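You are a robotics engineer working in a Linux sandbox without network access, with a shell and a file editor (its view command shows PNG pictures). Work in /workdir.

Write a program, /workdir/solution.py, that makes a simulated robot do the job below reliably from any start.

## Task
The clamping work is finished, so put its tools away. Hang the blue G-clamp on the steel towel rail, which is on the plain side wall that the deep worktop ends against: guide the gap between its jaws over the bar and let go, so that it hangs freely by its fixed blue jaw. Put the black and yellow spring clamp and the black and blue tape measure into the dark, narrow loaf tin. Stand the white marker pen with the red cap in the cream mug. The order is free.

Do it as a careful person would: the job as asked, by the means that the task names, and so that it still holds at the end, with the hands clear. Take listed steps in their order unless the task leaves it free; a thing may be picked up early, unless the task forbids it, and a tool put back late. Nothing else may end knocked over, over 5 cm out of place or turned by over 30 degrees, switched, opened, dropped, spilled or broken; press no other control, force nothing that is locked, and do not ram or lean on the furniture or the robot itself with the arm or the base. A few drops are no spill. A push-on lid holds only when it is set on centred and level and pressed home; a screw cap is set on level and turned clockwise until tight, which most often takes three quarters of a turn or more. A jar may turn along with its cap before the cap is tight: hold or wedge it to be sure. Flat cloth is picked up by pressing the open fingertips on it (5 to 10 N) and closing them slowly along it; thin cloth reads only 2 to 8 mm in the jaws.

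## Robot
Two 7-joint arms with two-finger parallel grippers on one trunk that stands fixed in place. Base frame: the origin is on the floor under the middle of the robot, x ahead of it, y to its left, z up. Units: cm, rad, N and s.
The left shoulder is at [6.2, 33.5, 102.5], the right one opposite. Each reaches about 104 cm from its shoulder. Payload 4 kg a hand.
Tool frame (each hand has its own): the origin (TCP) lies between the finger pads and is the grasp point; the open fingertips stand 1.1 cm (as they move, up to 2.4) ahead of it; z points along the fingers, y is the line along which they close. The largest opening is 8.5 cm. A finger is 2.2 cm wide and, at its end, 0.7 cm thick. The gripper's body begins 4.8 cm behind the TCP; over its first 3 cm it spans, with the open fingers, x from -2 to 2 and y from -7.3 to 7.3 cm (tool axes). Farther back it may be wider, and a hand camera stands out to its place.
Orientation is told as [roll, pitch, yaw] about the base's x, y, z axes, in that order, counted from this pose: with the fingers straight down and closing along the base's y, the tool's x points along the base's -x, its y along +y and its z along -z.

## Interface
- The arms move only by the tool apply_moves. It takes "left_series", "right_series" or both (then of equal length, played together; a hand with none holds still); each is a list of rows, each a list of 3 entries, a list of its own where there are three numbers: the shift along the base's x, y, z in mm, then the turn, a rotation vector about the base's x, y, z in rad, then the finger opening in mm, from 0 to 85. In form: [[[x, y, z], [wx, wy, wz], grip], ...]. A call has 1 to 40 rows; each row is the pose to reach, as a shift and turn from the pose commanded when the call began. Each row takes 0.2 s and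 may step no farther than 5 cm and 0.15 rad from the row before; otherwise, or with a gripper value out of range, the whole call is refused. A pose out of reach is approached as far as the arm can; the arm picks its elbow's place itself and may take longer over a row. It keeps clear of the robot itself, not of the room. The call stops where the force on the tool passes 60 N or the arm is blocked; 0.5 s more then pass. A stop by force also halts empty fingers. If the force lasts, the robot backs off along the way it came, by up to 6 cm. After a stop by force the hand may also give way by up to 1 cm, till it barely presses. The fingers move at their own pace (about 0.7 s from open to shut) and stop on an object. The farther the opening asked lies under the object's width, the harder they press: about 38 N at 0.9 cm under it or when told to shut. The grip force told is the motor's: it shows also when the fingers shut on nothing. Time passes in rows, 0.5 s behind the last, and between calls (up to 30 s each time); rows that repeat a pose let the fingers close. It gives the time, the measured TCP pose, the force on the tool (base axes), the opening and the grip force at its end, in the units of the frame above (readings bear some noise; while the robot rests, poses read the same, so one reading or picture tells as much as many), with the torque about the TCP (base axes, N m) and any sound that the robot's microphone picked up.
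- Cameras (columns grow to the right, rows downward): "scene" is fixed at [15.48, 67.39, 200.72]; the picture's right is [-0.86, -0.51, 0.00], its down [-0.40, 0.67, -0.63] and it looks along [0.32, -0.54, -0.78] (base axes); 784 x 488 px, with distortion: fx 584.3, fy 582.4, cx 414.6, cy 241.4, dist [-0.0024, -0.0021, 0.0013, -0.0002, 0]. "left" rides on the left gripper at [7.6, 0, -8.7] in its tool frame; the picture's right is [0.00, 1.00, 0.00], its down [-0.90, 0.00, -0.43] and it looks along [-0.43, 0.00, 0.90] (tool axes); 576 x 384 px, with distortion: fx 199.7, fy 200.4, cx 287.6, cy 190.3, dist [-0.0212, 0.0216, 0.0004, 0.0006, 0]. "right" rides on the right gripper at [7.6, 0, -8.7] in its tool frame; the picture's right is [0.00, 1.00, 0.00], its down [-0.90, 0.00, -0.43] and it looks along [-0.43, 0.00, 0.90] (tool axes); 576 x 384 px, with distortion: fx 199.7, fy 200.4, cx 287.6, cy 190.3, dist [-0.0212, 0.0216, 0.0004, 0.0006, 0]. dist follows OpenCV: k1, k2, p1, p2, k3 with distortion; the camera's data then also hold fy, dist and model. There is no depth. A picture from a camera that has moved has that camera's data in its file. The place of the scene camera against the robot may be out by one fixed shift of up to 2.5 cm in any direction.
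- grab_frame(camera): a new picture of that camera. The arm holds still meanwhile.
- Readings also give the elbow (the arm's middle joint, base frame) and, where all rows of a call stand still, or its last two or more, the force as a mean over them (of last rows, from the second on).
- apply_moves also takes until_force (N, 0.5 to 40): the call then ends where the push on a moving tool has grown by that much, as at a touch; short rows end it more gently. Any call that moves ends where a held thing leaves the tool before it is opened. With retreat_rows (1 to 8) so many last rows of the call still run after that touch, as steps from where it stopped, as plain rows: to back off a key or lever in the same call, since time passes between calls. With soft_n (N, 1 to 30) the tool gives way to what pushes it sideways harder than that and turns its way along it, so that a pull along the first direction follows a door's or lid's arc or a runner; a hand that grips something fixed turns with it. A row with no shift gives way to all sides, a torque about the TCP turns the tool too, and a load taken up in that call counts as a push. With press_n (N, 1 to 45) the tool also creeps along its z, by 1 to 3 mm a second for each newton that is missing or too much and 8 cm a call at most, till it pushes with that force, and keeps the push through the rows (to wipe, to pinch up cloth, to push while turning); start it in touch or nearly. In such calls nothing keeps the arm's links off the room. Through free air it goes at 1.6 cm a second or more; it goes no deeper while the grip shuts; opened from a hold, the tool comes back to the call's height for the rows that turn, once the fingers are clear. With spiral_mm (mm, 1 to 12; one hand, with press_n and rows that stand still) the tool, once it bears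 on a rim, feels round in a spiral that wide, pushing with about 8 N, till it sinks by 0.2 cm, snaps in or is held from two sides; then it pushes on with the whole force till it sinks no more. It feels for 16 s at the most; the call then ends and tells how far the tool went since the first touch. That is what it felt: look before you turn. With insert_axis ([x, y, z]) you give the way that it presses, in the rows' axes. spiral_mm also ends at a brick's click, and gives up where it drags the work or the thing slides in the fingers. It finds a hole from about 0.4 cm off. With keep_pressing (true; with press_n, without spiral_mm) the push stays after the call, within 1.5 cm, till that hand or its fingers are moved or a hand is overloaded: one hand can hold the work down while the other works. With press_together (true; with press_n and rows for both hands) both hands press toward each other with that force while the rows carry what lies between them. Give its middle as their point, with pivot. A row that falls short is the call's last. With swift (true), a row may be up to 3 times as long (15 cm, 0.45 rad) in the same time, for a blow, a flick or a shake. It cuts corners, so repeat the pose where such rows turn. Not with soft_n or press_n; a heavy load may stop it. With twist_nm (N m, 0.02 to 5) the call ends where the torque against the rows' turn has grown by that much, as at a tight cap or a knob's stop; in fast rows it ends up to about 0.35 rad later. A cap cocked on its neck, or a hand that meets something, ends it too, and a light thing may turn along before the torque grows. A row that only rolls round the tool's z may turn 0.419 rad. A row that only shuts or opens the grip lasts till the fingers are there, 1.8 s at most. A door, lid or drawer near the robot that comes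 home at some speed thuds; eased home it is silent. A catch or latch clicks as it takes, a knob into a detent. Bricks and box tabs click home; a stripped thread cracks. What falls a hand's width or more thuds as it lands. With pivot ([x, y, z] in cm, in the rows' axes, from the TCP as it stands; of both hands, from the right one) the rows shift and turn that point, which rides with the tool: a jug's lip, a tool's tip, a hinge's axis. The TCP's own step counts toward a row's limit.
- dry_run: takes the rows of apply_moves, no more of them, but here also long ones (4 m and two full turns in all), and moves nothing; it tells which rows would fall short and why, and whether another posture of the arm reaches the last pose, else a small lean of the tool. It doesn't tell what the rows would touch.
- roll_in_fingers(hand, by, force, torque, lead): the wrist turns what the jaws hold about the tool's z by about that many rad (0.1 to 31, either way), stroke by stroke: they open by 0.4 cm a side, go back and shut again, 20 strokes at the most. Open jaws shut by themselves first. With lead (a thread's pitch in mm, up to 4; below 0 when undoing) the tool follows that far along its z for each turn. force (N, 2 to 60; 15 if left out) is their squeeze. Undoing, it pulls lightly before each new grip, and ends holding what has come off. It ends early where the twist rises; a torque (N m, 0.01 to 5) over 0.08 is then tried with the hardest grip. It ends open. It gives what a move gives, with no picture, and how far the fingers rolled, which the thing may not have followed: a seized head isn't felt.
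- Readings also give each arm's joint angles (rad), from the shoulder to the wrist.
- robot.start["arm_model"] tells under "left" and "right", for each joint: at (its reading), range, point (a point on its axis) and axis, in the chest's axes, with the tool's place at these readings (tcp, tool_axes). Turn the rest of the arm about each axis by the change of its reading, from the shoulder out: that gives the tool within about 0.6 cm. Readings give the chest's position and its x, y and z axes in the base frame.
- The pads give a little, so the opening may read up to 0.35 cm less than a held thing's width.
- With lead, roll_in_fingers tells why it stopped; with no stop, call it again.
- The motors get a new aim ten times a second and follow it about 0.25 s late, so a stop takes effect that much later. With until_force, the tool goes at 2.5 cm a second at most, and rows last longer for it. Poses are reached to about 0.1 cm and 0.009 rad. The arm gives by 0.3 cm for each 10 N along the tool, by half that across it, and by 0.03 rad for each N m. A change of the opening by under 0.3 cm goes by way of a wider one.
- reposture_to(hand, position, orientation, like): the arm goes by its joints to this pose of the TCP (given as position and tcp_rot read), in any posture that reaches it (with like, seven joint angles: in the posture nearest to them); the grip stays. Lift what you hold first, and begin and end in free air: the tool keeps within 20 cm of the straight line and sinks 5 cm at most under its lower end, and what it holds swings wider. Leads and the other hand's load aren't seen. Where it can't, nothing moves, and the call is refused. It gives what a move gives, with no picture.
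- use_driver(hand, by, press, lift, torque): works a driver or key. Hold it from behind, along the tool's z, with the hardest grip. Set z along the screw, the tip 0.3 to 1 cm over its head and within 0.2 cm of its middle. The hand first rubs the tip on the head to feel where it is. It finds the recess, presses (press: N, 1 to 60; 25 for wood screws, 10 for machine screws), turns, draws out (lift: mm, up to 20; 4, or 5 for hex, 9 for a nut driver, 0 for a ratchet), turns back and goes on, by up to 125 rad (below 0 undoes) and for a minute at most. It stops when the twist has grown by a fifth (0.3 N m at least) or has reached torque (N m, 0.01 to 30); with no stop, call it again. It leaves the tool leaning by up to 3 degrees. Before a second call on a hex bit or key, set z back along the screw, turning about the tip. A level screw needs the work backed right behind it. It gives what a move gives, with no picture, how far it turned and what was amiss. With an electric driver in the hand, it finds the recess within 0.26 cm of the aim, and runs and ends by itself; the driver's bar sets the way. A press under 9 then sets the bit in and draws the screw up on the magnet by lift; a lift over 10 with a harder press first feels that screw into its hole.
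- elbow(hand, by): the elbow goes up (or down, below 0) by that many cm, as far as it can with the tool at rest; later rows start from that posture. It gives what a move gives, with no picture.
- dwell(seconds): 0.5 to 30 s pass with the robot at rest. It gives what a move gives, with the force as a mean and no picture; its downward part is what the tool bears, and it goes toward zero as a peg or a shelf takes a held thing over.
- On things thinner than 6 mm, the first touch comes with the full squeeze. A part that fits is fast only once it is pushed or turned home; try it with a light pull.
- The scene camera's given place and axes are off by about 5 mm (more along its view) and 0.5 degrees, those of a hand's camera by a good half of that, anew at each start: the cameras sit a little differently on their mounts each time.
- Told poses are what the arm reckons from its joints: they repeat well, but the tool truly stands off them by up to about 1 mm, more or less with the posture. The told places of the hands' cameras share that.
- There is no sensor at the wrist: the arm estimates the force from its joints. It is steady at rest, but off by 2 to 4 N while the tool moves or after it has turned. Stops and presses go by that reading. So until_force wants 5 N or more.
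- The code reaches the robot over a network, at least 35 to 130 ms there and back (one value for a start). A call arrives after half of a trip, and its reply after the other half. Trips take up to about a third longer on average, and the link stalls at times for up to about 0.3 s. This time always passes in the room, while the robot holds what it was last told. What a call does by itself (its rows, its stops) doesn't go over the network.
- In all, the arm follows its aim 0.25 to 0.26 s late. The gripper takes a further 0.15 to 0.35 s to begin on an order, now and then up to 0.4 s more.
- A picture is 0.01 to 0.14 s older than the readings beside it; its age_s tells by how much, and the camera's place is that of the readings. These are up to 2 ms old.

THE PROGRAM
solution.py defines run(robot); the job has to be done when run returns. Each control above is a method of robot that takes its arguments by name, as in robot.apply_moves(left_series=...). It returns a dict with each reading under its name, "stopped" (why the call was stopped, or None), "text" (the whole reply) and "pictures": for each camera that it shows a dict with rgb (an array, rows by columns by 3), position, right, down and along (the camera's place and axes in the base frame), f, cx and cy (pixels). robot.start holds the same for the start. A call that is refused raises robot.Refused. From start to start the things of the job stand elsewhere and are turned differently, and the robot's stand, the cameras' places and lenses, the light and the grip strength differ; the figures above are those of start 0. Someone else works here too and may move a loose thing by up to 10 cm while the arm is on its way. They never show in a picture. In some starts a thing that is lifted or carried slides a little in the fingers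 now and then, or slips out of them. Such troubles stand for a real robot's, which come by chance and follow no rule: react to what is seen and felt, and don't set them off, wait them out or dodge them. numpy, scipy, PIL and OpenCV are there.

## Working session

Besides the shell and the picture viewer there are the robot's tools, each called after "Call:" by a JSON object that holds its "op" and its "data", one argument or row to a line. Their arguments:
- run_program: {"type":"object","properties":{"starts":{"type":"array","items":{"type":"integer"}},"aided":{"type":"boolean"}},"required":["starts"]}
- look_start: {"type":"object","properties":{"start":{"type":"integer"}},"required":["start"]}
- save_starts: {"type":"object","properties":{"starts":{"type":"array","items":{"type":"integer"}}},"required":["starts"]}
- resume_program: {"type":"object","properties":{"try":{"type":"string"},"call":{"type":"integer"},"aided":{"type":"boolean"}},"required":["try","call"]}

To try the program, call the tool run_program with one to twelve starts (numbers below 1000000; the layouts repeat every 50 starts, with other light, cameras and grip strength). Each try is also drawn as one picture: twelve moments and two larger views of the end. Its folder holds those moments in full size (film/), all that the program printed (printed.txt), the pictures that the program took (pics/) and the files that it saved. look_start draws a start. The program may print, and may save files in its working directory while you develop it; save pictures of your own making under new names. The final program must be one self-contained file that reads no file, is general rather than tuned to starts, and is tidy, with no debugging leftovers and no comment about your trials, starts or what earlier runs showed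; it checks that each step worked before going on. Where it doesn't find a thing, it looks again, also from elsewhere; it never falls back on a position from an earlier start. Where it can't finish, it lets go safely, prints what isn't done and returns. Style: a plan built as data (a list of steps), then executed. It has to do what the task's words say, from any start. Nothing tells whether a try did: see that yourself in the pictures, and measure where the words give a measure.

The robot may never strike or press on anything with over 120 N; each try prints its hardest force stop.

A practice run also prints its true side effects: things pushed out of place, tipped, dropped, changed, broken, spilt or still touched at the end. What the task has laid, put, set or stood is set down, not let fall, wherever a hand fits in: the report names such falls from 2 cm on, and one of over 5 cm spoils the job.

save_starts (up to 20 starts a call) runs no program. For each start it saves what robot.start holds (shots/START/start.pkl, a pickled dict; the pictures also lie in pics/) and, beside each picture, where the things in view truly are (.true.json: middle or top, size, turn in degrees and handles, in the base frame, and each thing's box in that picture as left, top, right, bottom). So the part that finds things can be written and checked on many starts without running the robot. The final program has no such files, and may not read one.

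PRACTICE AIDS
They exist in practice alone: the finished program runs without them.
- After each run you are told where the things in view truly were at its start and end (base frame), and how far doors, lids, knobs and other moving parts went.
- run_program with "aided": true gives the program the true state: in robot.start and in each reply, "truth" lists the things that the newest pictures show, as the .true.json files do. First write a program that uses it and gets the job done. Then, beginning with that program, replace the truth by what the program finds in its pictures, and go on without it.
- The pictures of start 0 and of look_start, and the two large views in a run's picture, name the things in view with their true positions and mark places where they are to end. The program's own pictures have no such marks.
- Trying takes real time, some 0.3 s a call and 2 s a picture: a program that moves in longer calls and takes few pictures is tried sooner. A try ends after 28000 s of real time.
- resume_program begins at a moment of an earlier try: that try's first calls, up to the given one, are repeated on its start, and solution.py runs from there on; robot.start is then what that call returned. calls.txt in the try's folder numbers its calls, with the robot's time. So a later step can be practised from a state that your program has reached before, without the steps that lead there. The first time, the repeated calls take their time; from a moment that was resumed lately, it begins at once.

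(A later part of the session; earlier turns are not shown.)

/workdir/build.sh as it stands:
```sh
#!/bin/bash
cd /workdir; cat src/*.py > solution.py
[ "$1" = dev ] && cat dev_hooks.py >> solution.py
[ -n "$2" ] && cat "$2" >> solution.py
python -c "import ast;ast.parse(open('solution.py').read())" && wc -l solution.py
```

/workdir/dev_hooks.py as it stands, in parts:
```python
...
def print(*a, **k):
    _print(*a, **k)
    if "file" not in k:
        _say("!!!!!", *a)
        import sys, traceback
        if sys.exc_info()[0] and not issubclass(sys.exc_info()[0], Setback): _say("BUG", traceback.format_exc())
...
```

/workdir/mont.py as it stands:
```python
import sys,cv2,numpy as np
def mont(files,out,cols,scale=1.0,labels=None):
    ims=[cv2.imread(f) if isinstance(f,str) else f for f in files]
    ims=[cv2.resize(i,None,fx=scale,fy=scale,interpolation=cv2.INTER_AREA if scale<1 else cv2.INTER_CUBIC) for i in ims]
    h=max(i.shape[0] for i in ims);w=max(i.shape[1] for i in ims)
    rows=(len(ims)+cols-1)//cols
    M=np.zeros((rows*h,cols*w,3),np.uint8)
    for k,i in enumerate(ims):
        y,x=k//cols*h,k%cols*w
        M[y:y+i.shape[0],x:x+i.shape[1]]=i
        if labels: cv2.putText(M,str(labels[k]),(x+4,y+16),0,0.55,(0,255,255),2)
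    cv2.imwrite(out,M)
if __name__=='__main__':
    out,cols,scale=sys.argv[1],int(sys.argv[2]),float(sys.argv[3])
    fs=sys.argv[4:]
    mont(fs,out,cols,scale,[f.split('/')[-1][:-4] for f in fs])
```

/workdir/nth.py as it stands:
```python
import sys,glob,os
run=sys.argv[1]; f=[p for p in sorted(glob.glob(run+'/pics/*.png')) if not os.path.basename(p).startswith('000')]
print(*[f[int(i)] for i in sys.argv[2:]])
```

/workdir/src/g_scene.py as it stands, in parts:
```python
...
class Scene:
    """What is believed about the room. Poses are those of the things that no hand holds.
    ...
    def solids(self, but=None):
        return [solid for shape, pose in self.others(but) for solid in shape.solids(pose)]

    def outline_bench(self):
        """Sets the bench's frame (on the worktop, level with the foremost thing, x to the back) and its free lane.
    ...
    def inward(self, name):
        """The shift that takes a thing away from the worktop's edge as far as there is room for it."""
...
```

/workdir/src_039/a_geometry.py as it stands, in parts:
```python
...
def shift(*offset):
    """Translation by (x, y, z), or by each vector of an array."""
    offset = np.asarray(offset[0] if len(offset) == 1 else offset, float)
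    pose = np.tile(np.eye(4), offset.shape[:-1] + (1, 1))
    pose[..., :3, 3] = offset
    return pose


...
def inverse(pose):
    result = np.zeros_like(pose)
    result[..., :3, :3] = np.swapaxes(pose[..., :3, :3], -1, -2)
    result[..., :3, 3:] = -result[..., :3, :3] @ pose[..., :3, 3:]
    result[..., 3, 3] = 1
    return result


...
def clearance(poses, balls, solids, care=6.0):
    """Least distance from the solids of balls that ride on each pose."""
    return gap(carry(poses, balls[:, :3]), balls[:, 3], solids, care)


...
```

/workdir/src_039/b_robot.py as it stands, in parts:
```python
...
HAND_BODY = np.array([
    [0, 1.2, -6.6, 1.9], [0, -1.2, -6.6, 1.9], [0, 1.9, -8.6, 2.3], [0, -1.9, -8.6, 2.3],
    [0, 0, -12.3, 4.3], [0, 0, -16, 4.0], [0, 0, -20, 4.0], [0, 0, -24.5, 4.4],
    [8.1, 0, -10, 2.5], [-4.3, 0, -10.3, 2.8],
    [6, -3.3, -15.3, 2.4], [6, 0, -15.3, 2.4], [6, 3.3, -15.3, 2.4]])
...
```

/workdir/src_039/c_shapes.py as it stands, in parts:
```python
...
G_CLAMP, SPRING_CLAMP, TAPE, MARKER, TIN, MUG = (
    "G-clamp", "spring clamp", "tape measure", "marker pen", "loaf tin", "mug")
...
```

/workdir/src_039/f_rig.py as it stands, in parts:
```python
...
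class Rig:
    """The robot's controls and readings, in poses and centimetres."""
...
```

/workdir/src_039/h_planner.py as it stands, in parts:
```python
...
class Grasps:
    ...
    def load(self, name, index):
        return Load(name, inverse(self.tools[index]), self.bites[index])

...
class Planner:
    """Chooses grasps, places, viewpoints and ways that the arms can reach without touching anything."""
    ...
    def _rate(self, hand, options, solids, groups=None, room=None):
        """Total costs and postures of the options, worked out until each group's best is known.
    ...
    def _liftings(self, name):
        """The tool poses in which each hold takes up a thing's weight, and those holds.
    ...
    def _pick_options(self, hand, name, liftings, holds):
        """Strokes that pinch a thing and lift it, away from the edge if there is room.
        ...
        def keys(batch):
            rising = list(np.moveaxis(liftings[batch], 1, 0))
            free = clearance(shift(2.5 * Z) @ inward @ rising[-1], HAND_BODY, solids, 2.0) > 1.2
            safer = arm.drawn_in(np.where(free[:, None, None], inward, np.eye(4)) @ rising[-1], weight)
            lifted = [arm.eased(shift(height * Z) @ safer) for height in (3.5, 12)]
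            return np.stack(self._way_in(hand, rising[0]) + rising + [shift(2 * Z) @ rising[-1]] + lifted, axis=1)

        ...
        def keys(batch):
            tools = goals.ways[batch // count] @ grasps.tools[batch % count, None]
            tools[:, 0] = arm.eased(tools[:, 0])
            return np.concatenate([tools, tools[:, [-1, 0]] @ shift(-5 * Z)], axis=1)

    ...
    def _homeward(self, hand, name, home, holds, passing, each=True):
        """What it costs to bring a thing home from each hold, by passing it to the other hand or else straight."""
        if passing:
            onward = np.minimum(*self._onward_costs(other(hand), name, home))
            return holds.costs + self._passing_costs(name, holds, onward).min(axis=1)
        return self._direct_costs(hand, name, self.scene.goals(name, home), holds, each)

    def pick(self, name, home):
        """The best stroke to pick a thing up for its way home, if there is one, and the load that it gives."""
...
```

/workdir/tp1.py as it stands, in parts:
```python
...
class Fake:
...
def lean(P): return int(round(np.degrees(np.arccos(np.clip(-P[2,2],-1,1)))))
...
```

```bash
cd /workdir && sed -n '/stand the marker/,$p' runs/042_start409/trace.txt | grep -v "viewpoint" | grep -v "spot.* \(G-clamp\|loaf\)" | cut -c1-190 | head -150
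```

```text
 249.9  64 ===== stand the marker pen in the mug
 249.9  65    best grasp marker pen left c2.5 lean26 w1.8
 249.9  65 PICK marker pen left c2.5 lean26 w1.8 at[4.9 0.  0.8] z[-0.41 -0.   -0.91] y[-0.  1.  0.] bite0.15
 254.8  65    repost r (51.5 9.2 119.4 y85) w8.50/0 F [ 2.  1. -2.]  
 257.1  65    repost r (46.2 -14.2 126.6 y94) w8.50/0 F [ 1.  1. -2.]  
 258.8  65    repost r (30.9 -32.8 130.6 y91) w8.50/0 F [ 1.  1. -2.]  
 261.8  66    repost l (24.0 62.9 106.5 y91) w8.50/0 F [2. 1. 3.]  
 263.1  66    repost l (16.4 64.8 105.0 y107) w8.50/0 F [ 4. -0.  3.]  
 263.1  66 look #31l [ 17.  69. 116.]
 263.1  66    spot #31l mug (27.4 70.5 90.0 y74) m0.89 v1.00 o0.46 d0.43
 263.1  66    spot #31l marker pen (13.8 69.5 90.9 y-66) m0.85 v0.98 o0.65 d0.36
 263.1  67    spot #31l marker pen (13.8 69.4 90.9 y-67) m0.84 v0.98 o0.63 d0.04
 265.9  67    apply_ l (16.4 64.8 104.9 y107) w3.84/0 F [3. 1. 3.]  
 269.6  67    apply_ l (18.0 63.0 97.5 y107) w3.84/0 F [-0. -2. -0.]  
 269.6  67 look #32l [ 19.  67. 108.]
 269.6  67    spot #32l marker pen (13.8 69.4 90.9 y-67) m0.82 v0.98 o0.60 d0.05
 269.6  67    confirm #32l marker pen True
 273.2  67    apply_ l (16.3 64.5 93.0 y107) w3.84/0 F [1. 1. 0.]  
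 274.6  67    apply_ l (16.3 64.5 93.0 y107) w2.04/21 F [0. 1. 1.]  
 276.8  67    apply_ l (16.3 64.5 96.5 y107) w2.04/22 F [0. 0. 1.]  
 279.9  67    apply_ l (16.4 64.5 105.0 y107) w2.01/0 F [ 1.  0. -0.]  
 279.9  67 !!!!! stand the marker pen in the mug: the marker pen left the fingers
 281.7  67    apply_ l (16.4 64.5 105.0 y107) w8.47/0 F [1. 1. 0.]  
 285.2  67    repost l (30.6 73.4 113.0 y92) w8.47/0 F [0. 3. 0.]  
 285.2  67 look #33l [ 31.  79. 123.]
 285.2  68    spot #33l mug (27.6 70.6 90.0 y75) m0.93 v1.00 o0.52 d0.31
 285.2  68    at_home #33l marker pen False None (28.3 71.9 97.0 y61) m0.00 v0.43 o-0.49
 288.8  68    repost l (22.7 63.6 112.7 y71) w8.47/0 F [-1. -0.  1.]  
 288.8  68 look #34l [ 26.  67. 123.]
 288.8  69    spot #34l mug (27.5 70.6 90.0 y74) m0.95 v1.00 o0.54 d0.16
 288.8  69    at_home #34l marker pen False None (27.2 68.7 96.9 y-113) m0.00 v0.43 o-0.49
 288.8  69 look #35s [ 90.  92. 176.]
 288.8  70    scan #35s G-(71.1 20.7 91.0 y137) mu(27.5 70.6 90.0 y74) lo(48.5 56.2 90.0 y135) sp(46.7 58.8 91.7 y131) ta(54.5 50.4 93.7 y-133)
 292.2  70    repost l (10.9 66.3 120.1 y84) w8.47/0 F [-1.  2. -0.]  
 292.2  70 look #36l [ 14.  70. 131.]
 292.2  72    scan #36l G-(71.1 20.7 91.0 y137) mu(27.5 70.6 90.0 y74) lo(48.5 56.2 90.0 y135) sp(46.7 58.8 91.7 y131) ta(54.5 50.4 93.7 y-133)
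 292.2  72    spot #36l mug (27.4 70.7 90.0 y75) m0.89 v1.00 o0.46 d0.26
 297.3  72    repost l (18.3 72.2 123.7 y126) w8.47/0 F [ 1.  3. -0.]  
 297.3  72 look #37l [ 12.  74. 133.]
 297.3  75    scan #37l G-(71.1 20.7 91.0 y137) mu(27.4 70.7 90.0 y75) lo(48.5 56.2 90.0 y135) sp(46.7 58.8 91.7 y131) ta(54.5 50.4 93.7 y-133)
 297.3  76    spot #37l mug (27.5 70.6 90.0 y74) m0.90 v1.00 o0.47 d0.32
 304.0  76    repost l (44.1 69.2 121.1 y45) w8.47/0 F [-2.  2.  0.]  
 304.0  76 look #38l [ 45.  74. 132.]
 304.0  78    scan #38l G-(71.1 20.7 91.0 y137) mu(27.5 70.6 90.0 y74) lo(48.5 56.2 90.0 y135) sp(46.7 58.8 91.7 y131) ta(54.5 50.4 93.7 y-133) ma(42.3 85.2 90.9 y30)
 304.0  78    spot #38l mug (28.0 70.6 90.0 y74) m0.86 v0.14 o0.08 d0.46
 304.0  78    spot #38l marker pen (42.1 85.2 90.9 y29) m0.53 v0.98 o0.24 d0.20
 310.1  79    repost l (39.9 68.4 107.8 y-2) w8.47/0 F [-1. -3.  0.]  
 310.1  79 look #39l [ 49.  65. 115.]
 310.1  79 look #40s [ 90.  92. 176.]
 310.1  80    scan #40s G-(71.1 20.7 91.0 y137) mu(27.5 70.6 90.0 y74) lo(48.5 56.2 90.0 y135) sp(46.7 58.8 91.7 y131) ta(54.5 50.4 93.7 y-133)
 313.6  81    repost l (36.8 67.2 111.1 y0) w8.47/0 F [-1. -3.  0.]  
 315.4  81    repost l (31.9 85.0 116.3 y28) w8.47/0 F [-2. -2. -0.]  
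 317.9  81    repost l (15.2 100.5 121.8 y59) w8.47/0 F [-0. -1. -0.]  
 317.9  81 look #41l [ 19. 102. 133.]
 317.9  84    scan #41l G-(71.1 20.7 91.0 y137) mu(27.5 70.6 90.0 y74) lo(48.5 56.2 90.0 y135) sp(46.7 58.8 91.7 y131) ta(54.5 50.4 93.7 y-133)
 317.9  84    spot #41l mug (28.3 71.4 90.0 y70) m0.61 v0.01 o0.00 d1.42
 317.9  84 look #42s [ 90.  92. 176.]
 317.9  84    scan #42s G-(71.1 20.7 91.0 y137) mu(27.5 70.6 90.0 y74) lo(48.5 56.2 90.0 y135) sp(46.7 58.8 91.7 y131) ta(54.5 50.4 93.7 y-133)
 324.6  85    repost l (34.3 77.2 126.1 y25) w8.47/0 F [-1.  0.  1.]  
 326.8  85    repost l (40.7 46.4 121.0 y-12) w8.47/0 F [-2. -0.  1.]  
 326.8  85 look #43l [ 46.  45. 131.]
 326.8  88    scan #43l G-(71.1 20.7 91.0 y137) mu(27.5 70.6 90.0 y74) lo(48.5 56.2 90.0 y135) sp(46.7 58.8 91.7 y131) ta(54.5 50.4 93.7 y-133)
 326.8  88    spot #43l mug (27.9 70.3 90.0 y74) m0.86 v0.06 o0.04 d0.47
 326.8  89 look #44s [ 90.  92. 176.]
 326.8  89    scan #44s G-(71.1 20.7 91.0 y137) mu(27.5 70.6 90.0 y74) lo(48.7 56.2 90.0 y134) sp(46.9 58.8 91.7 y131) ta(54.6 50.4 93.7 y-133)
 333.5  89    repost l (41.9 71.1 127.5 y16) w8.47/0 F [-1.  1.  0.]  
 335.8  89    repost l (32.1 97.7 123.8 y46) w8.47/0 F [-2.  2. -0.]  
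 335.8  89 look #45l [ 30.  98. 135.]
 335.8  92    scan #45l G-(71.1 20.7 91.0 y137) mu(27.5 70.6 90.0 y74) lo(48.7 56.2 90.0 y134) sp(46.9 58.8 91.7 y131) ta(54.6 50.4 93.7 y-133)
 335.8  93    spot #45l mug (27.5 70.6 90.0 y74) m0.17 v0.00 o0.00 d0.00
 335.8  93 look #46s [ 90.  92. 176.]
 335.8  93    scan #46s G-(71.1 20.7 91.0 y137) mu(27.5 70.6 90.0 y74) lo(48.7 56.2 90.0 y134) sp(46.9 58.8 91.7 y131) ta(54.6 50.4 93.7 y-133)
 342.3  93    repost l (47.3 83.8 124.7 y38) w8.47/0 F [-3.  2.  1.]  
 343.8  93    repost l (56.7 66.6 125.8 y28) w8.47/0 F [-2.  1.  1.]  
 343.8  93 look #47l [ 57.  71. 137.]
 343.8  96    scan #47l G-(71.1 20.7 91.0 y137) mu(27.5 70.6 90.0 y74) lo(48.7 56.2 90.0 y134) sp(46.9 58.8 91.7 y131) ta(54.6 50.4 93.7 y-133)
 343.8  96 look #48s [ 90.  92. 176.]
 343.8  97    scan #48s G-(71.1 20.7 91.0 y137) mu(27.5 70.6 90.0 y74) lo(48.7 56.2 90.0 y134) sp(46.9 58.8 91.7 y131) ta(54.6 50.4 93.7 y-133)
 350.6  97    repost l (54.3 36.8 126.8 y7) w8.47/0 F [-2.  2.  1.]  
 352.6  97    repost l (39.8 15.5 120.4 y-14) w8.47/0 F [-3.  1. -0.]  
 352.6  97 look #49l [ 45.  15. 131.]
 352.6  99    scan #49l G-(71.1 20.7 91.0 y137) mu(27.5 70.6 90.0 y74) lo(48.7 56.2 90.0 y134) sp(46.9 58.8 91.7 y131) ta(54.6 50.4 93.7 y-133)
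 352.6 100 look #50s [ 90.  92. 176.]
 352.6 100    scan #50s G-(71.1 20.7 91.0 y137) mu(27.5 70.6 90.0 y74) lo(48.7 56.2 90.0 y134) sp(46.9 58.8 91.7 y131) ta(54.6 50.4 93.7 y-133)
 358.8 100    repost l (54.2 18.7 126.0 y15) w8.47/0 F [-4. -1.  0.]  
 361.6 100    repost l (71.8 36.2 118.1 y47) w8.47/0 F [-3.  1.  0.]  
 361.6 100 look #51l [ 73.  39. 129.]
 361.6 102    scan #51l G-(71.1 20.7 91.0 y137) mu(27.5 70.6 90.0 y74) lo(48.7 56.2 90.0 y134) sp(46.9 58.8 91.7 y131) ta(54.6 50.4 93.7 y-133)
 361.6 102 look #52s [ 90.  92. 176.]
 361.6 103    scan #52s G-(71.1 20.7 91.0 y137) mu(27.5 70.6 90.0 y74) lo(48.7 56.2 90.0 y134) sp(46.9 58.8 91.7 y131) ta(54.6 50.4 93.7 y-133)
 366.3 103    repost l (72.3 50.3 123.3 y68) w8.47/0 F [-3.  2.  1.]  
 368.2 103    repost l (68.8 75.8 124.3 y98) w8.47/0 F [-1.  3.  2.]  
 368.2 104 look #53l [ 63.  77. 134.]
 368.2 104    scan #53l G-(71.1 20.7 91.0 y137) mu(27.5 70.6 90.0 y74) lo(48.7 56.2 90.0 y134) sp(46.9 58.8 91.7 y131) ta(54.6 50.4 93.7 y-133) ma(45.1 95.0 90.9 y123)
 372.3 106    repost l (52.2 77.3 125.5 y95) w8.47/0 F [-3.  0.  2.]  
 373.9 106    repost l (40.1 70.1 118.6 y83) w8.47/0 F [-1.  2. -0.]  
 375.2 106    repost l (39.6 75.9 115.1 y81) w8.47/0 F [-1.  2.  0.]  
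 375.2 106 look #54l [ 39.  81. 126.]
 375.2 106    spot #54l marker pen (34.7 104.6 90.9 y-132) m0.50 v0.44 o0.41 d22.98
 375.2 106    scan #54l G-(71.1 20.7 91.0 y137) mu(27.5 70.6 90.0 y74) lo(48.7 56.2 90.0 y134) sp(46.9 58.8 91.7 y131) ta(54.6 50.4 93.7 y-133) ma(45.1 95.0 90.9 y123)
 375.2 106    spot #54l mug (27.6 70.6 90.0 y73) m0.90 v0.41 o0.24 d0.24
 375.2 107    spot #54l marker pen (34.7 104.6 90.9 y-132) m0.50 v0.44 o0.41 d22.98
 378.4 108    repost l (40.4 75.2 121.4 y74) w8.47/0 F [-2.  0.  0.]  
 381.2 108    repost l (42.7 91.5 123.5 y33) w8.47/0 F [-2. -2.  1.]  
 381.2 108 look #55l [ 47.  91. 134.]
 381.2 108    spot #55l marker pen (33.5 104.9 90.9 y31) m0.58 v0.98 o0.33 d24.62
 381.2 108    scan #55l G-(71.1 20.7 91.0 y137) mu(27.5 70.6 90.0 y74) lo(48.7 56.2 90.0 y134) sp(46.9 58.8 91.7 y131) ta(54.6 50.4 93.7 y-133) ma(45.1 95.0 90.9 y123)
 381.2 108    spot #55l mug (27.7 71.9 90.0 y73) m0.47 v0.08 o0.04 d1.37
 381.2 108    spot #55l marker pen (33.5 104.9 90.9 y31) m0.58 v0.98 o0.33 d24.62
 384.7 109    repost l (38.8 81.6 124.0 y37) w8.47/0 F [-1. -2.  1.]  
 386.5 109    repost l (36.4 80.0 115.7 y35) w8.47/0 F [-2. -2.  1.]  
 386.5 109 look #56l [ 45.  79. 123.]
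 386.5 110    best grasp marker pen None
 386.5 118 !!!!! stand the marker pen in the mug: no grasp of the marker pen leads to the mug
 386.5 118 ===== False
 386.5 118 ===== set down what is held
 386.5 118 ===== True
 386.5 118 ===== hang the G-clamp on the towel rail
 386.5 124    best grasp G-clamp right c8.4 lean35 w2.3
 386.5 124 PICK G-clamp right c8.4 lean35 w2.3 at[-3.6  0.2  0.3] z[ 0.   -0.41 -0.91] y[-1. -0.  0.] bite0.84
 404.4 124    repost l (40.1 56.0 123.5 y-18) w8.47/0 F [-1. -2.  0.]  
 407.7 124    repost l (30.9 32.9 130.6 y-91) w8.47/0 F [-1.  1.  0.]  
 410.4 124    repost r (51.9 -21.3 127.6 y81) w8.50/0 F [-0.  2. -1.]  
 412.3 124    repost r (67.2 -3.5 118.6 y66) w8.50/0 F [ 2.  1. -2.]  
 414.3 124    repost r (73.1 17.5 104.6 y48) w8.50/0 F [ 1.  2. -3.]  
 414.3 124 look #57r [ 73.  18. 116.]
 416.7 125    apply_ r (73.1 17.5 104.6 y48) w4.28/0 F [ 2.  2. -3.]  
 420.4 125    apply_ r (71.3 15.9 96.9 y47) w4.28/0 F [-0. -0.  2.]  
 420.4 125 look #58r [ 73.  18. 108.]
 420.4 125    confirm #58r G-clamp True
 424.1 125    apply_ r (73.0 17.8 92.7 y47) w4.28/0 F [-1. -1. -1.]  
 425.7 125    apply_ r (73.0 17.8 92.7 y47) w2.21/22 F [ 0. -2. -0.]  
 432.0 125    apply_ r (73.3 19.4 107.0 y76) w2.21/21 F [-2. -2. -2.]  
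 434.6 125    apply_ r (73.3 19.2 115.4 y78) w2.21/21 F [ 0.  1. -1.]  
 434.6 125 look #59r [ 66.  28. 118.]
 434.6 126    fit_load #59r d0.83 at[-3.6  0.2  0.6] z[-0.07 -0.35 -0.93] y[-1.    0.03  0.06]
 434.6 126 PLACE towel rail right c5.4 lean84 w2.2 (76.9 -26.4 102.9 y-45)
 434.6 126 HANDOVER None
 438.2 127    repost r (70.0 25.1 123.5 y93) w2.21/22 F [ 0. -1. -2.]  
 441.2 127    repost r (75.6 24.7 117.4 y112) w2.21/21 F [ 2.  2. -3.]  
 444.2 127    repost r (74.3 17.0 122.0 y-151) w2.21/22 F [ 4.  2. -5.]  
 446.3 127    repost r (79.3 18.1 112.4 y-63) w2.21/21 F [ 4.  2. -4.]  
 448.5 127    repost r (76.4 22.3 120.8 y-45) w2.21/21 F [ 4.  1. -8.]  
 450.7 127    repost r (77.4 1.3 114.8 y-54) w2.21/22 F [ 5. -0. -7.]  
 452.8 127    repost r (69.2 -16.7 109.2 y-66) w2.21/21 F [ 4.  1. -7.]  
 455.2 127    repost r (67.6 -19.8 101.9 y-66) w2.21/22 F [ 4.  1. -8.]  
 455.2 127 look #60l [ 28.  25. 139.]
 455.2 127 look #61r [ 63. -30. 102.]
 455.2 128    fit_load #60l #61r d1.78 at[-3.6 -0.1  0.2] z[-0.03 -0.14 -0.99] y[-1.    0.04  0.02]
 455.2 128 PLACE towel rail right c3.8 lean87 w2.2 (76.7 -26.5 102.9 y-45)
```

```bash
cd /workdir && python mont.py view/a.png 3 1.0 $(python nth.py runs/042_start407 9 11 14) $(python nth.py runs/042_start409 31 32 36 35 39 55); grep -n "Traceback\|File\|reshape" runs/042_start407/trace.txt | head -12; sed -n 80,110p dev_hooks.py
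```

```text
510: 679.2 179 !!!!! put the spring clamp into the loaf tin: cannot reshape array of size 0 into shape (0)
511: 679.2 179 BUG Traceback (most recent call last):
512:  File "solution.py", line 2179, in carry_out
515:  File "solution.py", line 2541, in put_away
518:  File "solution.py", line 2379, in fetch
521:  File "solution.py", line 2347, in hover
524:  File "solution.py", line 2611, in g
526:  File "solution.py", line 1784, in approach
528:  File "solution.py", line 1753, in _shunts
531:  File "solution.py", line 1738, in _prospects
533:  File "solution.py", line 1738, in <genexpr>
536:  File "solution.py", line 1683, in _homeward
        import sys, traceback
        if sys.exc_info()[0] and not issubclass(sys.exc_info()[0], Setback): _say("BUG", traceback.format_exc())
_run = run
def run(robot):
    try:
        _run(_Spy(robot))
    finally:
        if _D["recs"]: _D["recs"][-1]["after"] = _state(_D["job"])
        _dump()
        _print("sim time %.0f" % _D["job"].rig.readings["time_s"], "pictures", len(_D["recs"]))
```

View /workdir/view/a.png

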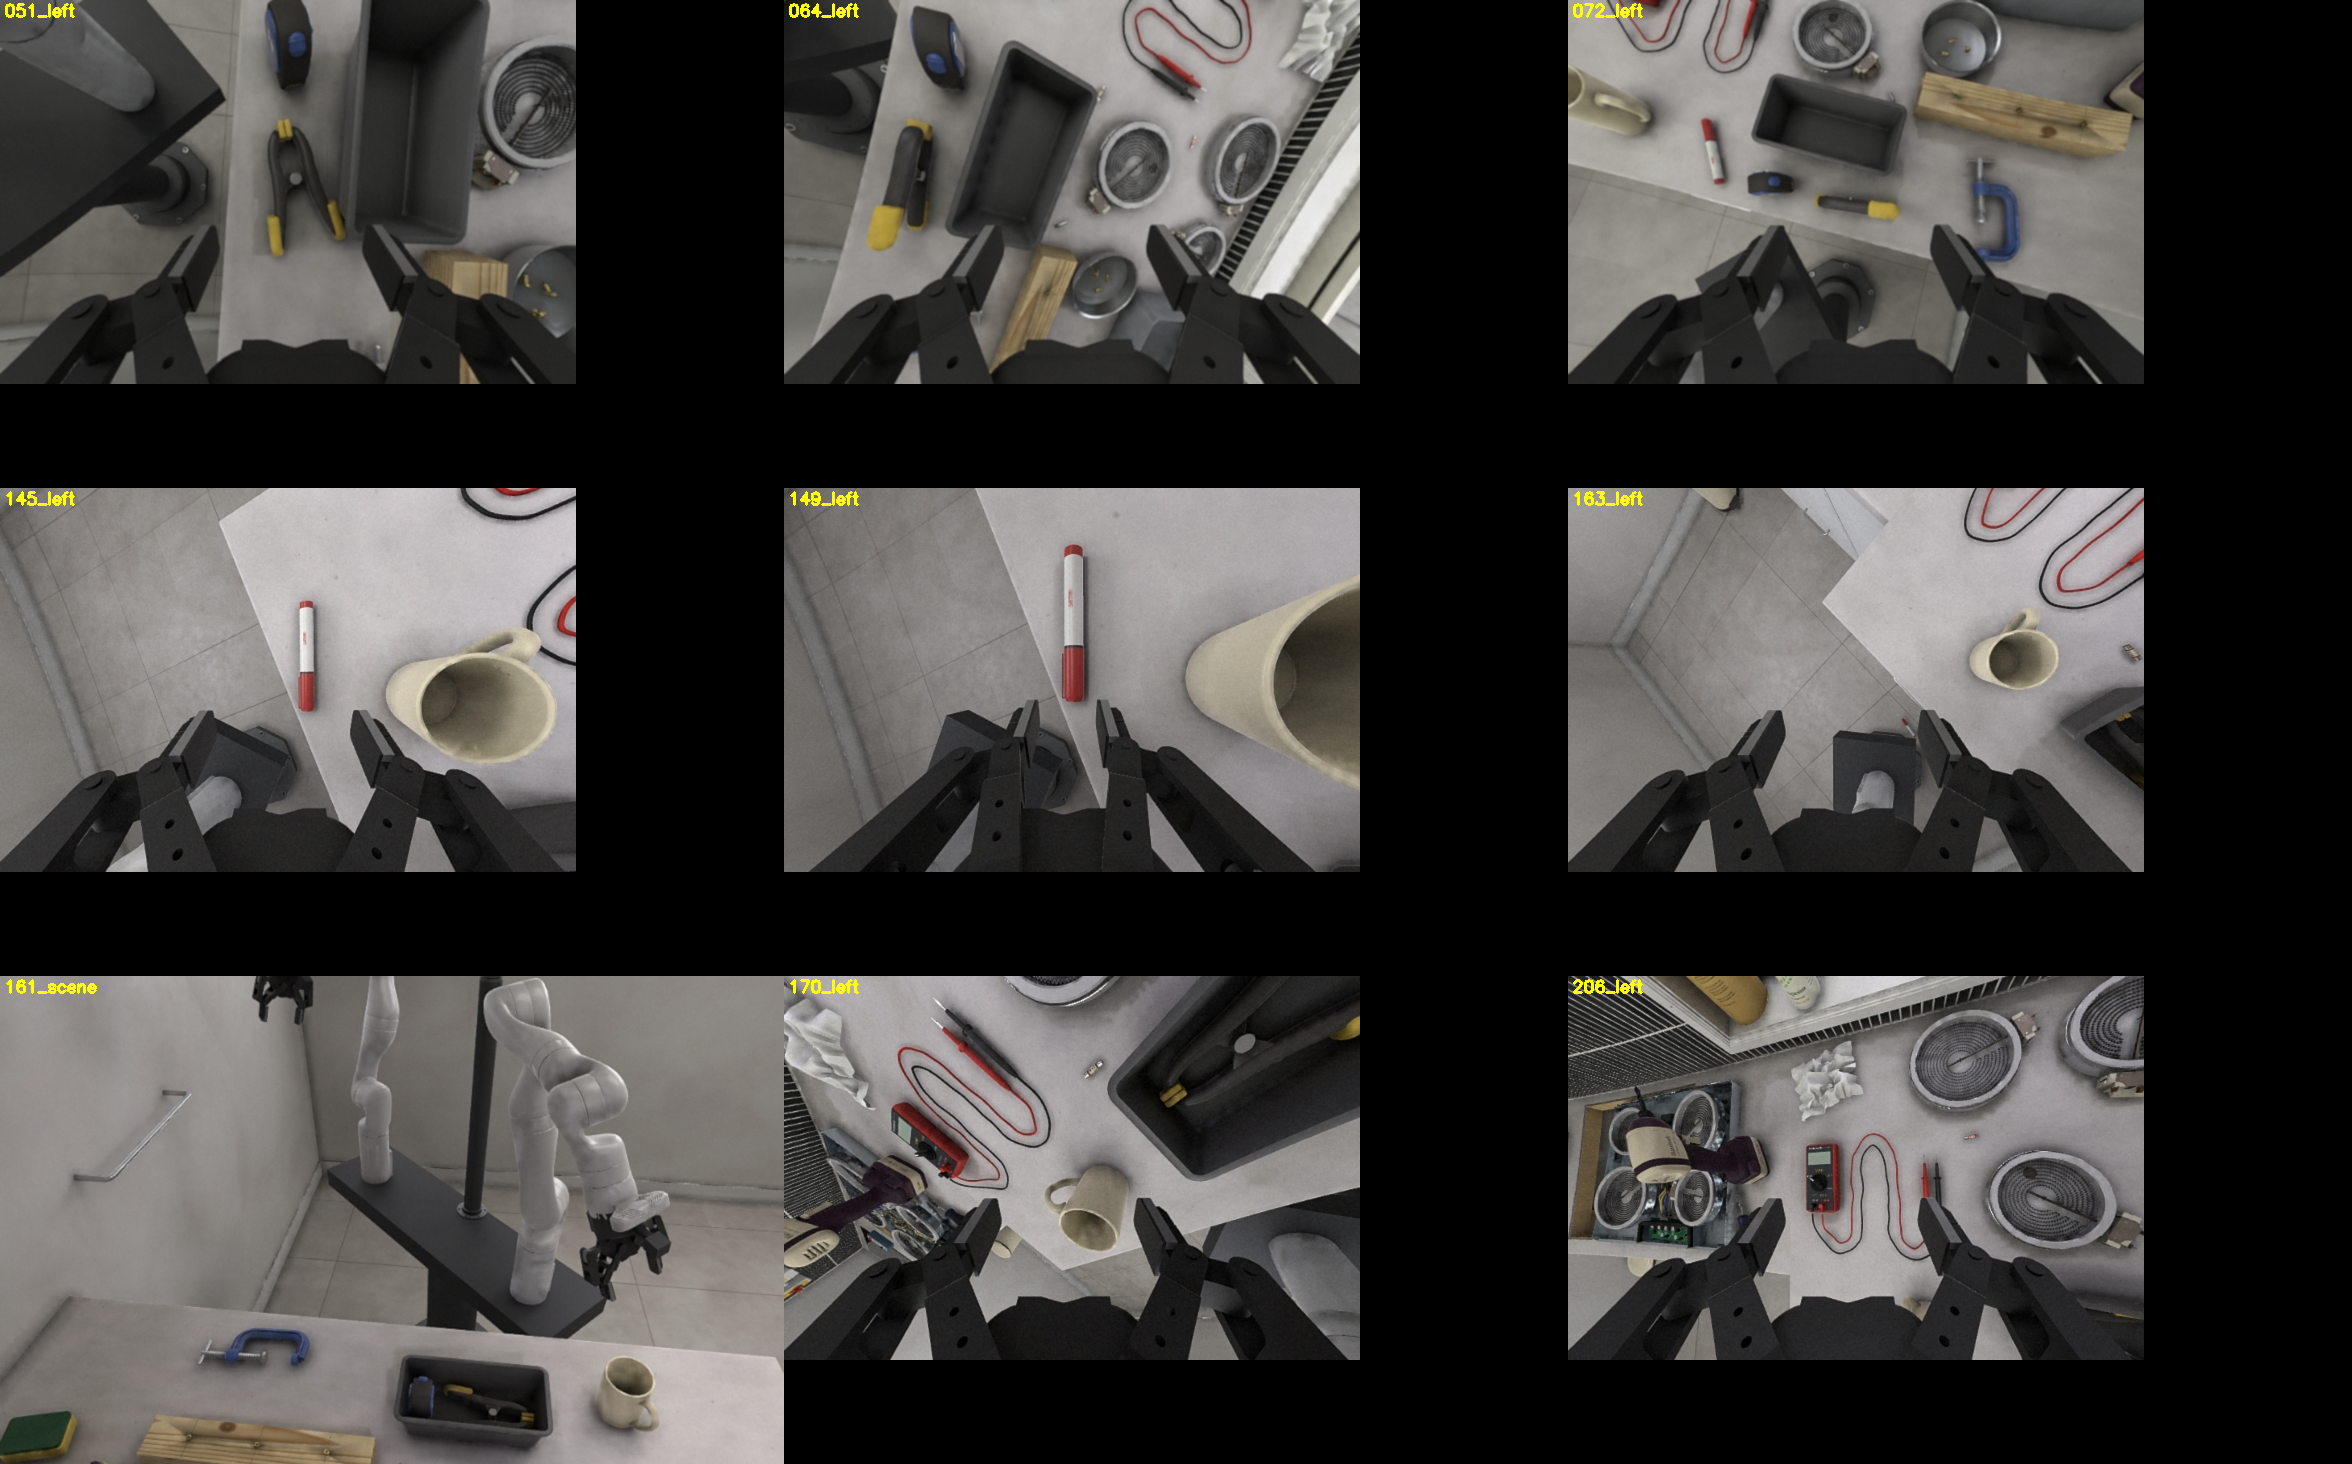

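```bash
cd /workdir && sed -n 90,264p src/d_vision.py
```

```text
        """How good the match is, however much of the thing shows."""
        return self.match + self.outline / max(self.visible, 0.5)

    def refutes(self, rival):
        """Whether it is clearly the better one, and not merely because the other is hidden."""
        return rival.visible > 0.3 and self.match > rival.match + 0.1 and self.rank > rival.rank + 0.25


class Patch:
    """The part of a picture that falls on a square plane, made ready to compare with one shape."""

    def __init__(self, picture, shape, plane, half, scale, others):
        self.shape, self.plane, self.scale, self.middle = shape, plane, scale, int(half * scale)
        self.to_plane = inverse(plane)
        self.eye = carry(self.to_plane, picture.eye[None])[0]
        self.offsets = np.arange(-self.middle, self.middle + 1) / scale
        points = plane[:3, 3] + self.offsets[None, :, None] * plane[:3, 0] + self.offsets[:, None, None] * plane[:3, 1]
        reddish, yellowish, light, cover = np.moveaxis(picture.sample(picture.layers, points), -1, 0)
        free = cover > np.linalg.norm(points - picture.eye, axis=-1) + 3
        light = np.where(free, light - np.percentile(light[free], 75), 0) if free.any() else 0 * light
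        maps = colour_maps(reddish, yellowish, light, light - self._blur(light, 1.2),
                           self._blur(abs(light - self._blur(light, 0.4)), 0.25))
        shown = np.dstack([maps[colour] for colour in shape.colours]).astype(np.float32)
        telling = np.array([COLOUR_WEIGHTS[colour] == 1 for colour in shape.colours])
        self.known = free[..., None] | (telling & (shown > 0.5))
        for neighbour, pose in others:
            outline = cv2.dilate(self.draw(pose, neighbour).max(axis=2), np.ones((3, 3))) > 0
            nearer = np.linalg.norm(pose[:3, 3] - picture.eye) < np.linalg.norm(plane[:3, 3] - picture.eye) + 4
            if nearer and not (neighbour.walls and neighbour.parts[0].box.at(pose).distance(plane[:3, 3]) < 0):
                self.known[outline] &= telling & (shown[outline] > 0.5)
            self.known[outline] &= [colour.replace("hollow", "dark") not in neighbour.colours
                                    for colour in shape.colours]
        self.shown = np.where(self.known, shown, 0).astype(np.float32)
        self.weights = np.array([COLOUR_WEIGHTS[colour] for colour in shape.colours], np.float32)
        by_light = [colour in ("dark", "hollow") for colour in shape.colours]
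        relief = (np.where(by_light, -3 * light[..., None], self.shown) * self.known).astype(np.float32)
        relief -= self._known_mean(relief, 0.6)
        by_contrast = [colour in ("steel", "white") for colour in shape.colours]
        usual = np.maximum(self._known_mean(self.shown, 2.5) * by_contrast, 0.5) if any(by_contrast) else 0.5
        self.gain = (self.known * self.weights * (self.shown - usual + relief)).astype(np.float32)

    def _blur(self, layers, width):
        return cv2.GaussianBlur(layers, (0, 0), width * self.scale).reshape(layers.shape)

    def _known_mean(self, layers, width):
        return self._blur(layers, width) / np.maximum(self._blur(self.known.astype(np.float32), width), 1e-3)

    def draw(self, pose, shape=None):
        """One layer for each of the shape's colours, set where the camera would see it."""
        shape, local = shape or self.shape, self.to_plane @ pose
        rays = carry(local, shape.corners) - self.eye
        reach = abs(self.eye[2]) / np.maximum(-np.sign(self.eye[2]) * rays[:, 2], 0.5)
        spots = (((self.eye[:2] + rays[:, :2] * reach[:, None]) * self.scale + self.middle) * 16).astype(np.int32)
        canvas = np.zeros((len(self.offsets), len(self.offsets), len(shape.colours)), np.float32)
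        for i in np.argsort(-np.linalg.norm(carry(local, shape.middles) - self.eye, axis=1)):
            hull = cv2.convexHull(spots[shape.spans[i]:shape.spans[i + 1]])
            cv2.fillConvexPoly(canvas, hull, shape.paints[i], shift=4)
        return canvas

    def fit(self, pose):
        """Area by which the picture bears a pose out."""
        return float(np.vdot(self.draw(pose), self.gain)) / self.scale ** 2

    def _ring(self, canvas):
        layer = canvas[..., self.shape.colours.index(self.shape.key)]
        inner, outer = (cv2.dilate(layer, cv2.getStructuringElement(cv2.MORPH_ELLIPSE, (size, size)))
                        for size in (2 * int(width * self.scale) + 1 for width in (0.8, 2.8)))
        return outer - inner

    def judge(self, pose):
        """The sighting of the thing at a pose. A crisp outline makes up for colour that an edge-on view lacks."""
        canvas, key = self.draw(pose), self.shape.colours.index(self.shape.key)
        visible = (canvas * self.known).sum(axis=(0, 1))
        matched = (canvas * self.shown).sum(axis=(0, 1)) / (visible + 0.1 * self.scale ** 2)
        ring = self._ring(canvas) * self.known[..., key]
        spill = (ring * self.shown[..., key]).sum() / (ring.sum() + 1)
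        match = min(matched[key], np.average(matched, weights=self.weights * (visible > 0) + 1e-6)) - spill
        areas = canvas.sum(axis=(0, 1)) + 1
        outline = np.vdot(canvas, self.gain) / (areas @ self.weights)
        share = np.average(visible / areas, weights=self.weights)
        return Sighting(pose, max(match, min(outline, 1.5 * match)), share, outline)

    def sweep(self, pose):
        """A rough match for the pose shifted to each pixel of the plane."""
        canvas, key = self.draw(pose), self.shape.colours.index(self.shape.key)
        ring = self._ring(canvas)
        areas = canvas.sum(axis=(0, 1))
        weights = self.weights * (areas > 3 * self.scale ** 2)
        stencil = canvas / (areas + 1) * weights / (weights.sum() + 0.01)
        stencil[..., key] -= ring / (ring.sum() + 1)
        rows, columns = np.nonzero(stencil.any(axis=2))
        top, left = rows.min(initial=self.middle), columns.min(initial=self.middle)
        stencil = stencil[top:rows.max(initial=self.middle) + 1, left:columns.max(initial=self.middle) + 1]
        shown = np.where(self.known, self.shown, np.float32(0.25))
        anchor = int(self.middle - left), int(self.middle - top)
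        return sum(cv2.filter2D(shown[..., i], -1, stencil[..., i], anchor=anchor) for i in range(len(self.weights)))


def polish(score, pose, frame, freedoms, step=0.7, lever=6.0):
    """Climbs to the best pose nearby; freedoms index the frame's three shifts and three turns."""
    def moved(amounts):
        motion = np.zeros(6)
        motion[freedoms] = amounts
        change = shift(motion[:3])
        change[:3, :3] = cv2.Rodrigues(motion[3:] / lever)[0]
        return frame @ change @ inverse(frame) @ pose

    best = np.zeros(len(freedoms))
    for size in (step, -step / 2):
        simplex = best + size * np.eye(len(best) + 1, len(best), -1)
        best = minimize(lambda amounts: -score(moved(amounts)), best, method="Nelder-Mead",
                        options={"initial_simplex": simplex, "xatol": 0.06, "fatol": np.inf}).x
    return moved(best)


def close_patch(picture, shape, poses, others):
    """A patch that faces the camera and takes in the thing at a pose, or at each of several."""
    places = carry(poses, shape.centre[None]).reshape(-1, 3)
    middle = places.mean(axis=0)
    half = shape.radius + 4 + np.linalg.norm(places - middle, axis=1).max()
    plane = facing(middle, middle - picture.eye, picture.axes[:, 0])
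    return Patch(picture, shape, plane, half, min(5.0, 100 / half), others)


def settle(shape, picture, pose, others):
    """Fits a thing that rests on a level surface near a given pose."""
    patch = close_patch(picture, shape, pose, others)
    return patch.judge(polish(patch.fit, pose, shift(pose[:3, 3]), [0, 1, 5]))


def prop_up(shape, picture, sighting, others):
    """The sighting, or a clearly better one in which the thing leans on something, its lowest corner on the worktop."""
    if sighting.visible < 0.5:
        return sighting
    middle = carry(sighting.pose, shape.centre[None])[0]
    patch, sight = close_patch(picture, shape, sighting.pose, others), unit(picture.eye - middle)

    def grounded(pose):
        return shift(sight * (WORKTOP - carry(pose, shape.corners)[:, 2].min()) / max(sight[2], 0.3)) @ pose

    def score(pose):
        return patch.fit(grounded(pose)) - 2 * np.linalg.norm(pose[2, :3] - sighting.pose[2, :3]) ** 2

    seeds = about(middle, 0.35 * np.array([0 * X, X, -X, Y, -Y])) @ sighting.pose
    fits = [polish(score, seed, shift(middle), [0, 1, 3, 4, 5]) for seed in seeds]
    best = patch.judge(grounded(max(fits, key=score)))
    leans = np.linalg.norm((best.pose - sighting.pose)[2, :3]) > 0.25
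    return best if leans and best.rank > sighting.rank + 0.06 else sighting


def guesses(shape, picture, place, reach, others, level):
    """Rough matches (score, pose) for a thing that rests within reach of a place."""
    plane = shift(place[0], place[1], level + carry(shape.rests[0], shape.centre[None])[0, 2])
    patch = Patch(picture, shape, plane, reach + shape.radius + 3, min(2.5, 22 / shape.radius), others)
    if patch.shown[..., shape.colours.index(shape.key)].max() < 0.5:
        return
    yaws = np.radians(np.arange(0, 180 if shape.symmetric else 360, 12))
    poses = np.array([flat(place[0], place[1], yaw, level) @ rest for rest in shape.rests for yaw in yaws])
    scores = np.array([patch.sweep(pose) for pose in poses])
    xs, ys = np.meshgrid(patch.offsets, patch.offsets)
    scores[:, np.maximum(abs(xs), abs(ys)) > reach] = -9
    for _ in range(5):
        index, row, column = np.unravel_index(scores.argmax(), scores.shape)
        x, y = xs[row, column], ys[row, column]
        yield scores[index, row, column], shift(x, y, 0) @ poses[index]
        alike = apart(poses, poses[index])[1] < 0.7
        scores[alike[:, None, None] & (np.hypot(xs - x, ys - y) < shape.radius / 2)] = -9


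def seek(shape, picture, places, reach, others, level=WORKTOP, allowed=lambda place: True):
    """The best match for a thing that rests near one of the places, if anything there has its colour."""
    rough = [guess for place in places for guess in guesses(shape, picture, place, reach, others, level)]
    rough = sorted((guess for guess in rough if allowed(guess[1][:2, 3])), key=lambda guess: -guess[0])
    sightings = [settle(shape, picture, pose, others) for score, pose in rough[:8] if score > rough[0][0] - 0.25]
    return max(sightings, key=lambda sighting: sighting.rank, default=Sighting())
```

```bash
cd /workdir && cat mkres.py; cat > tin409.py <<'EOF'
from lib import *
import pickle, warnings; warnings.simplefilter("ignore")
from tp1 import Fake, setq, lean
def restore(run,i,when='before'):
    recs=pickle.load(open(run+'/recs.pkl','rb')); st=pickle.load(open(run+'/start.pkl','rb')); S=recs[i][when]
    rig=Rig(Fake(st)); rig.readings.update(S['readings']); sc=Scene(); sc.poses=dict(S['poses']); sc.homes=dict(S['homes']); sc.rail=S['rail']
    first=[r['after'] for r in recs if 'after' in r and len(r['after']['poses'])==6 and not r['after']['loads'] and not r['after']['homes']]
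    sc.taken_from={n:first[-1]['poses'][n] for n in sc.homes}; sc.last_seen=dict(sc.poses)
    P,T=sc.poses,sc.taken_from; sc.poses=dict(first[-1]['poses']); sc.outline_bench(); sc.poses=P
    return rig,sc,Planner(rig,sc),recs
if __name__=='__main__':
    rig,sc,pl,recs=restore('runs/042_start409',31)
    print('bench',sc.bench[:3,3],sc.bench[:3,0],'lane',sc.lane)
    for n,P in sc.poses.items(): print(n,(inverse(sc.bench)@P)[:3,3])
    print('inward',sc.inward(MARKER))
    st,G=pl.pick(MARKER,MUG); print(st.cost,G.bite); print(st.keys[:,:3,3]); print(st.keys[2])
    for k in range(6): print(k,clearance(shift(2.5*Z)@shift(k*sc.bench[:3,0])@st.keys[6][None],HAND_BODY,sc.solids(MARKER),2.0))
    L,H=pl._liftings(MARKER); h='left'; o=pl._pick_options(h,MARKER,L,H); c,_=pl._rate(h,o,sc.solids(MARKER),np.arange(len(H.costs)))
    for i in np.argsort(c)[:12]: print('c%.2f base%.2f bite%.2f lean%d'%(c[i],H.costs[i],H.bites[i],lean(L[i,0])),H.tools[i][:3,3],L[i,0][:3,2],o.keys(np.array([i]))[0,-2,:3,3]-L[i,0][:3,3], pl._homeward(h,MARKER,MUG,H[[i]],False))
EOF
python tin409.py
```

```text
# mkres.py RUN rec when exp.py  -> builds solution.py that resumes with the state of a record and runs experiment(job)
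import sys,pickle,glob,base64,subprocess
d=sorted(glob.glob(f'runs/{sys.argv[1]}') or glob.glob(f'runs/{sys.argv[1]}*'))[-1]; recs=pickle.load(open(d+'/recs.pkl','rb')); st=recs[int(sys.argv[2])][sys.argv[3]]; start=pickle.load(open(d+'/start.pkl','rb'))
blob=base64.b64encode(pickle.dumps((start,st))).decode()
open('/tmp/res.py','w').write(open(sys.argv[4]).read()+f'''
import base64 as _b64
def _run(robot):
    start, st = _pickle.loads(_b64.b64decode("{blob}"))
    now = dict(robot.start); robot.start = start
    job = Job(robot); rig = job.rig
    rig.readings.update(st["readings"]); rig.readings.update(now)
    job.scene.poses = dict(st["poses"]); job.scene.last_seen = dict(st["poses"]); job.scene.homes = dict(st["homes"]); rig.scene_shift = st["shift"]
    if st["rail"] is not None: job.scene.rail = st["rail"]; job.scene.outline_bench()
    rig.loads = {{h: Load(n, P.copy(), st.get('bites',{{}}).get(h,0.8)) for h, (n, P) in st["loads"].items()}}
    for h in HANDS: rig.grips[h] = 0.0 if h in rig.loads else WIDE_OPEN
    experiment(job)
''')
print(subprocess.run(['./build.sh','dev','/tmp/res.py'],capture_output=True,text=True))
bench [ 92.19 -10.86  90.  ] [0.72 0.7  0.  ] lane 5.012227176070596
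G-clamp [ 6.9  37.31  1.05]
mug [ 10.65 103.61   0.  ]
loaf tin [15.37 78.52  0.  ]
marker pen [  0.   112.45   0.9 ]
spring clamp [15.91 81.64  1.65]
tape measure [15.64 70.23  3.7 ]
inward [3.59 3.48 0.  ]
2.230586795932405 0.1542538495356341
[[ 16.37  64.84 104.98]
 [ 18.03  63.33  97.45]
 [ 16.37  64.84  92.98]
 [ 16.37  64.84  92.98]
 [ 16.37  64.84  92.98]
 [ 16.37  64.84  92.98]
 [ 16.37  64.84  92.98]
 [ 16.37  64.84  94.98]
 [ 16.37  64.84  96.48]
 [ 16.37  64.84 104.98]]
[[-0.28  0.9  -0.33 16.37]
 [ 0.88  0.38  0.3  64.84]
 [ 0.4  -0.21 -0.89 92.98]
 [ 0.    0.    0.    1.  ]]
0 [2.]
1 [2.]
2 [2.]
3 [2.]
4 [1.59]
5 [0.74]
c0.60 base0.22 bite0.85 lean12 [-4.25  0.    1.67] [-0.08  0.19 -0.98] [3.59 3.48 3.5 ] [inf]
c0.68 base0.21 bite0.95 lean0 [-4.6  -0.    1.49] [ 0. -0. -1.] [3.59 3.48 3.5 ] [inf]
c0.77 base0.26 bite0.75 lean24 [-3.83  0.    1.73] [-0.16  0.38 -0.91] [3.59 3.48 3.5 ] [inf]
c0.84 base0.45 bite0.59 lean13 [-4.21  0.    1.83] [-0.17  0.15 -0.97] [3.59 3.48 3.5 ] [inf]
c0.86 base0.45 bite0.59 lean13 [-4.21  0.    1.83] [ 0.01  0.23 -0.97] [3.59 3.48 3.5 ] [inf]
c0.87 base0.22 bite0.85 lean12 [-4.95 -0.    1.67] [ 0.08 -0.19 -0.98] [3.59 3.48 3.5 ] [inf]
c0.87 base0.38 bite0.69 lean6 [-4.6  -0.    1.65] [ 0.1   0.04 -0.99] [3.59 3.48 3.5 ] [inf]
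c0.88 base0.38 bite0.69 lean6 [-4.6  -0.    1.65] [-0.1  -0.04 -0.99] [3.59 3.48 3.5 ] [inf]
c0.96 base0.56 bite0.49 lean25 [-3.76  0.    1.89] [-0.25  0.34 -0.91] [3.59 3.48 3.5 ] [inf]
c1.01 base0.45 bite0.59 lean13 [-4.99 -0.    1.83] [ 0.17 -0.15 -0.97] [3.59 3.48 3.5 ] [inf]
c1.12 base0.45 bite0.49 lean25 [ 2.76 -0.    1.89] [ 0.25 -0.34 -0.91] [3.59 3.48 3.5 ] [inf]
c1.22 base0.22 bite0.85 lean12 [-4.25  0.    1.67] [-0.08  0.19 -0.98] [3.59 3.48 3.5 ] [inf]
```

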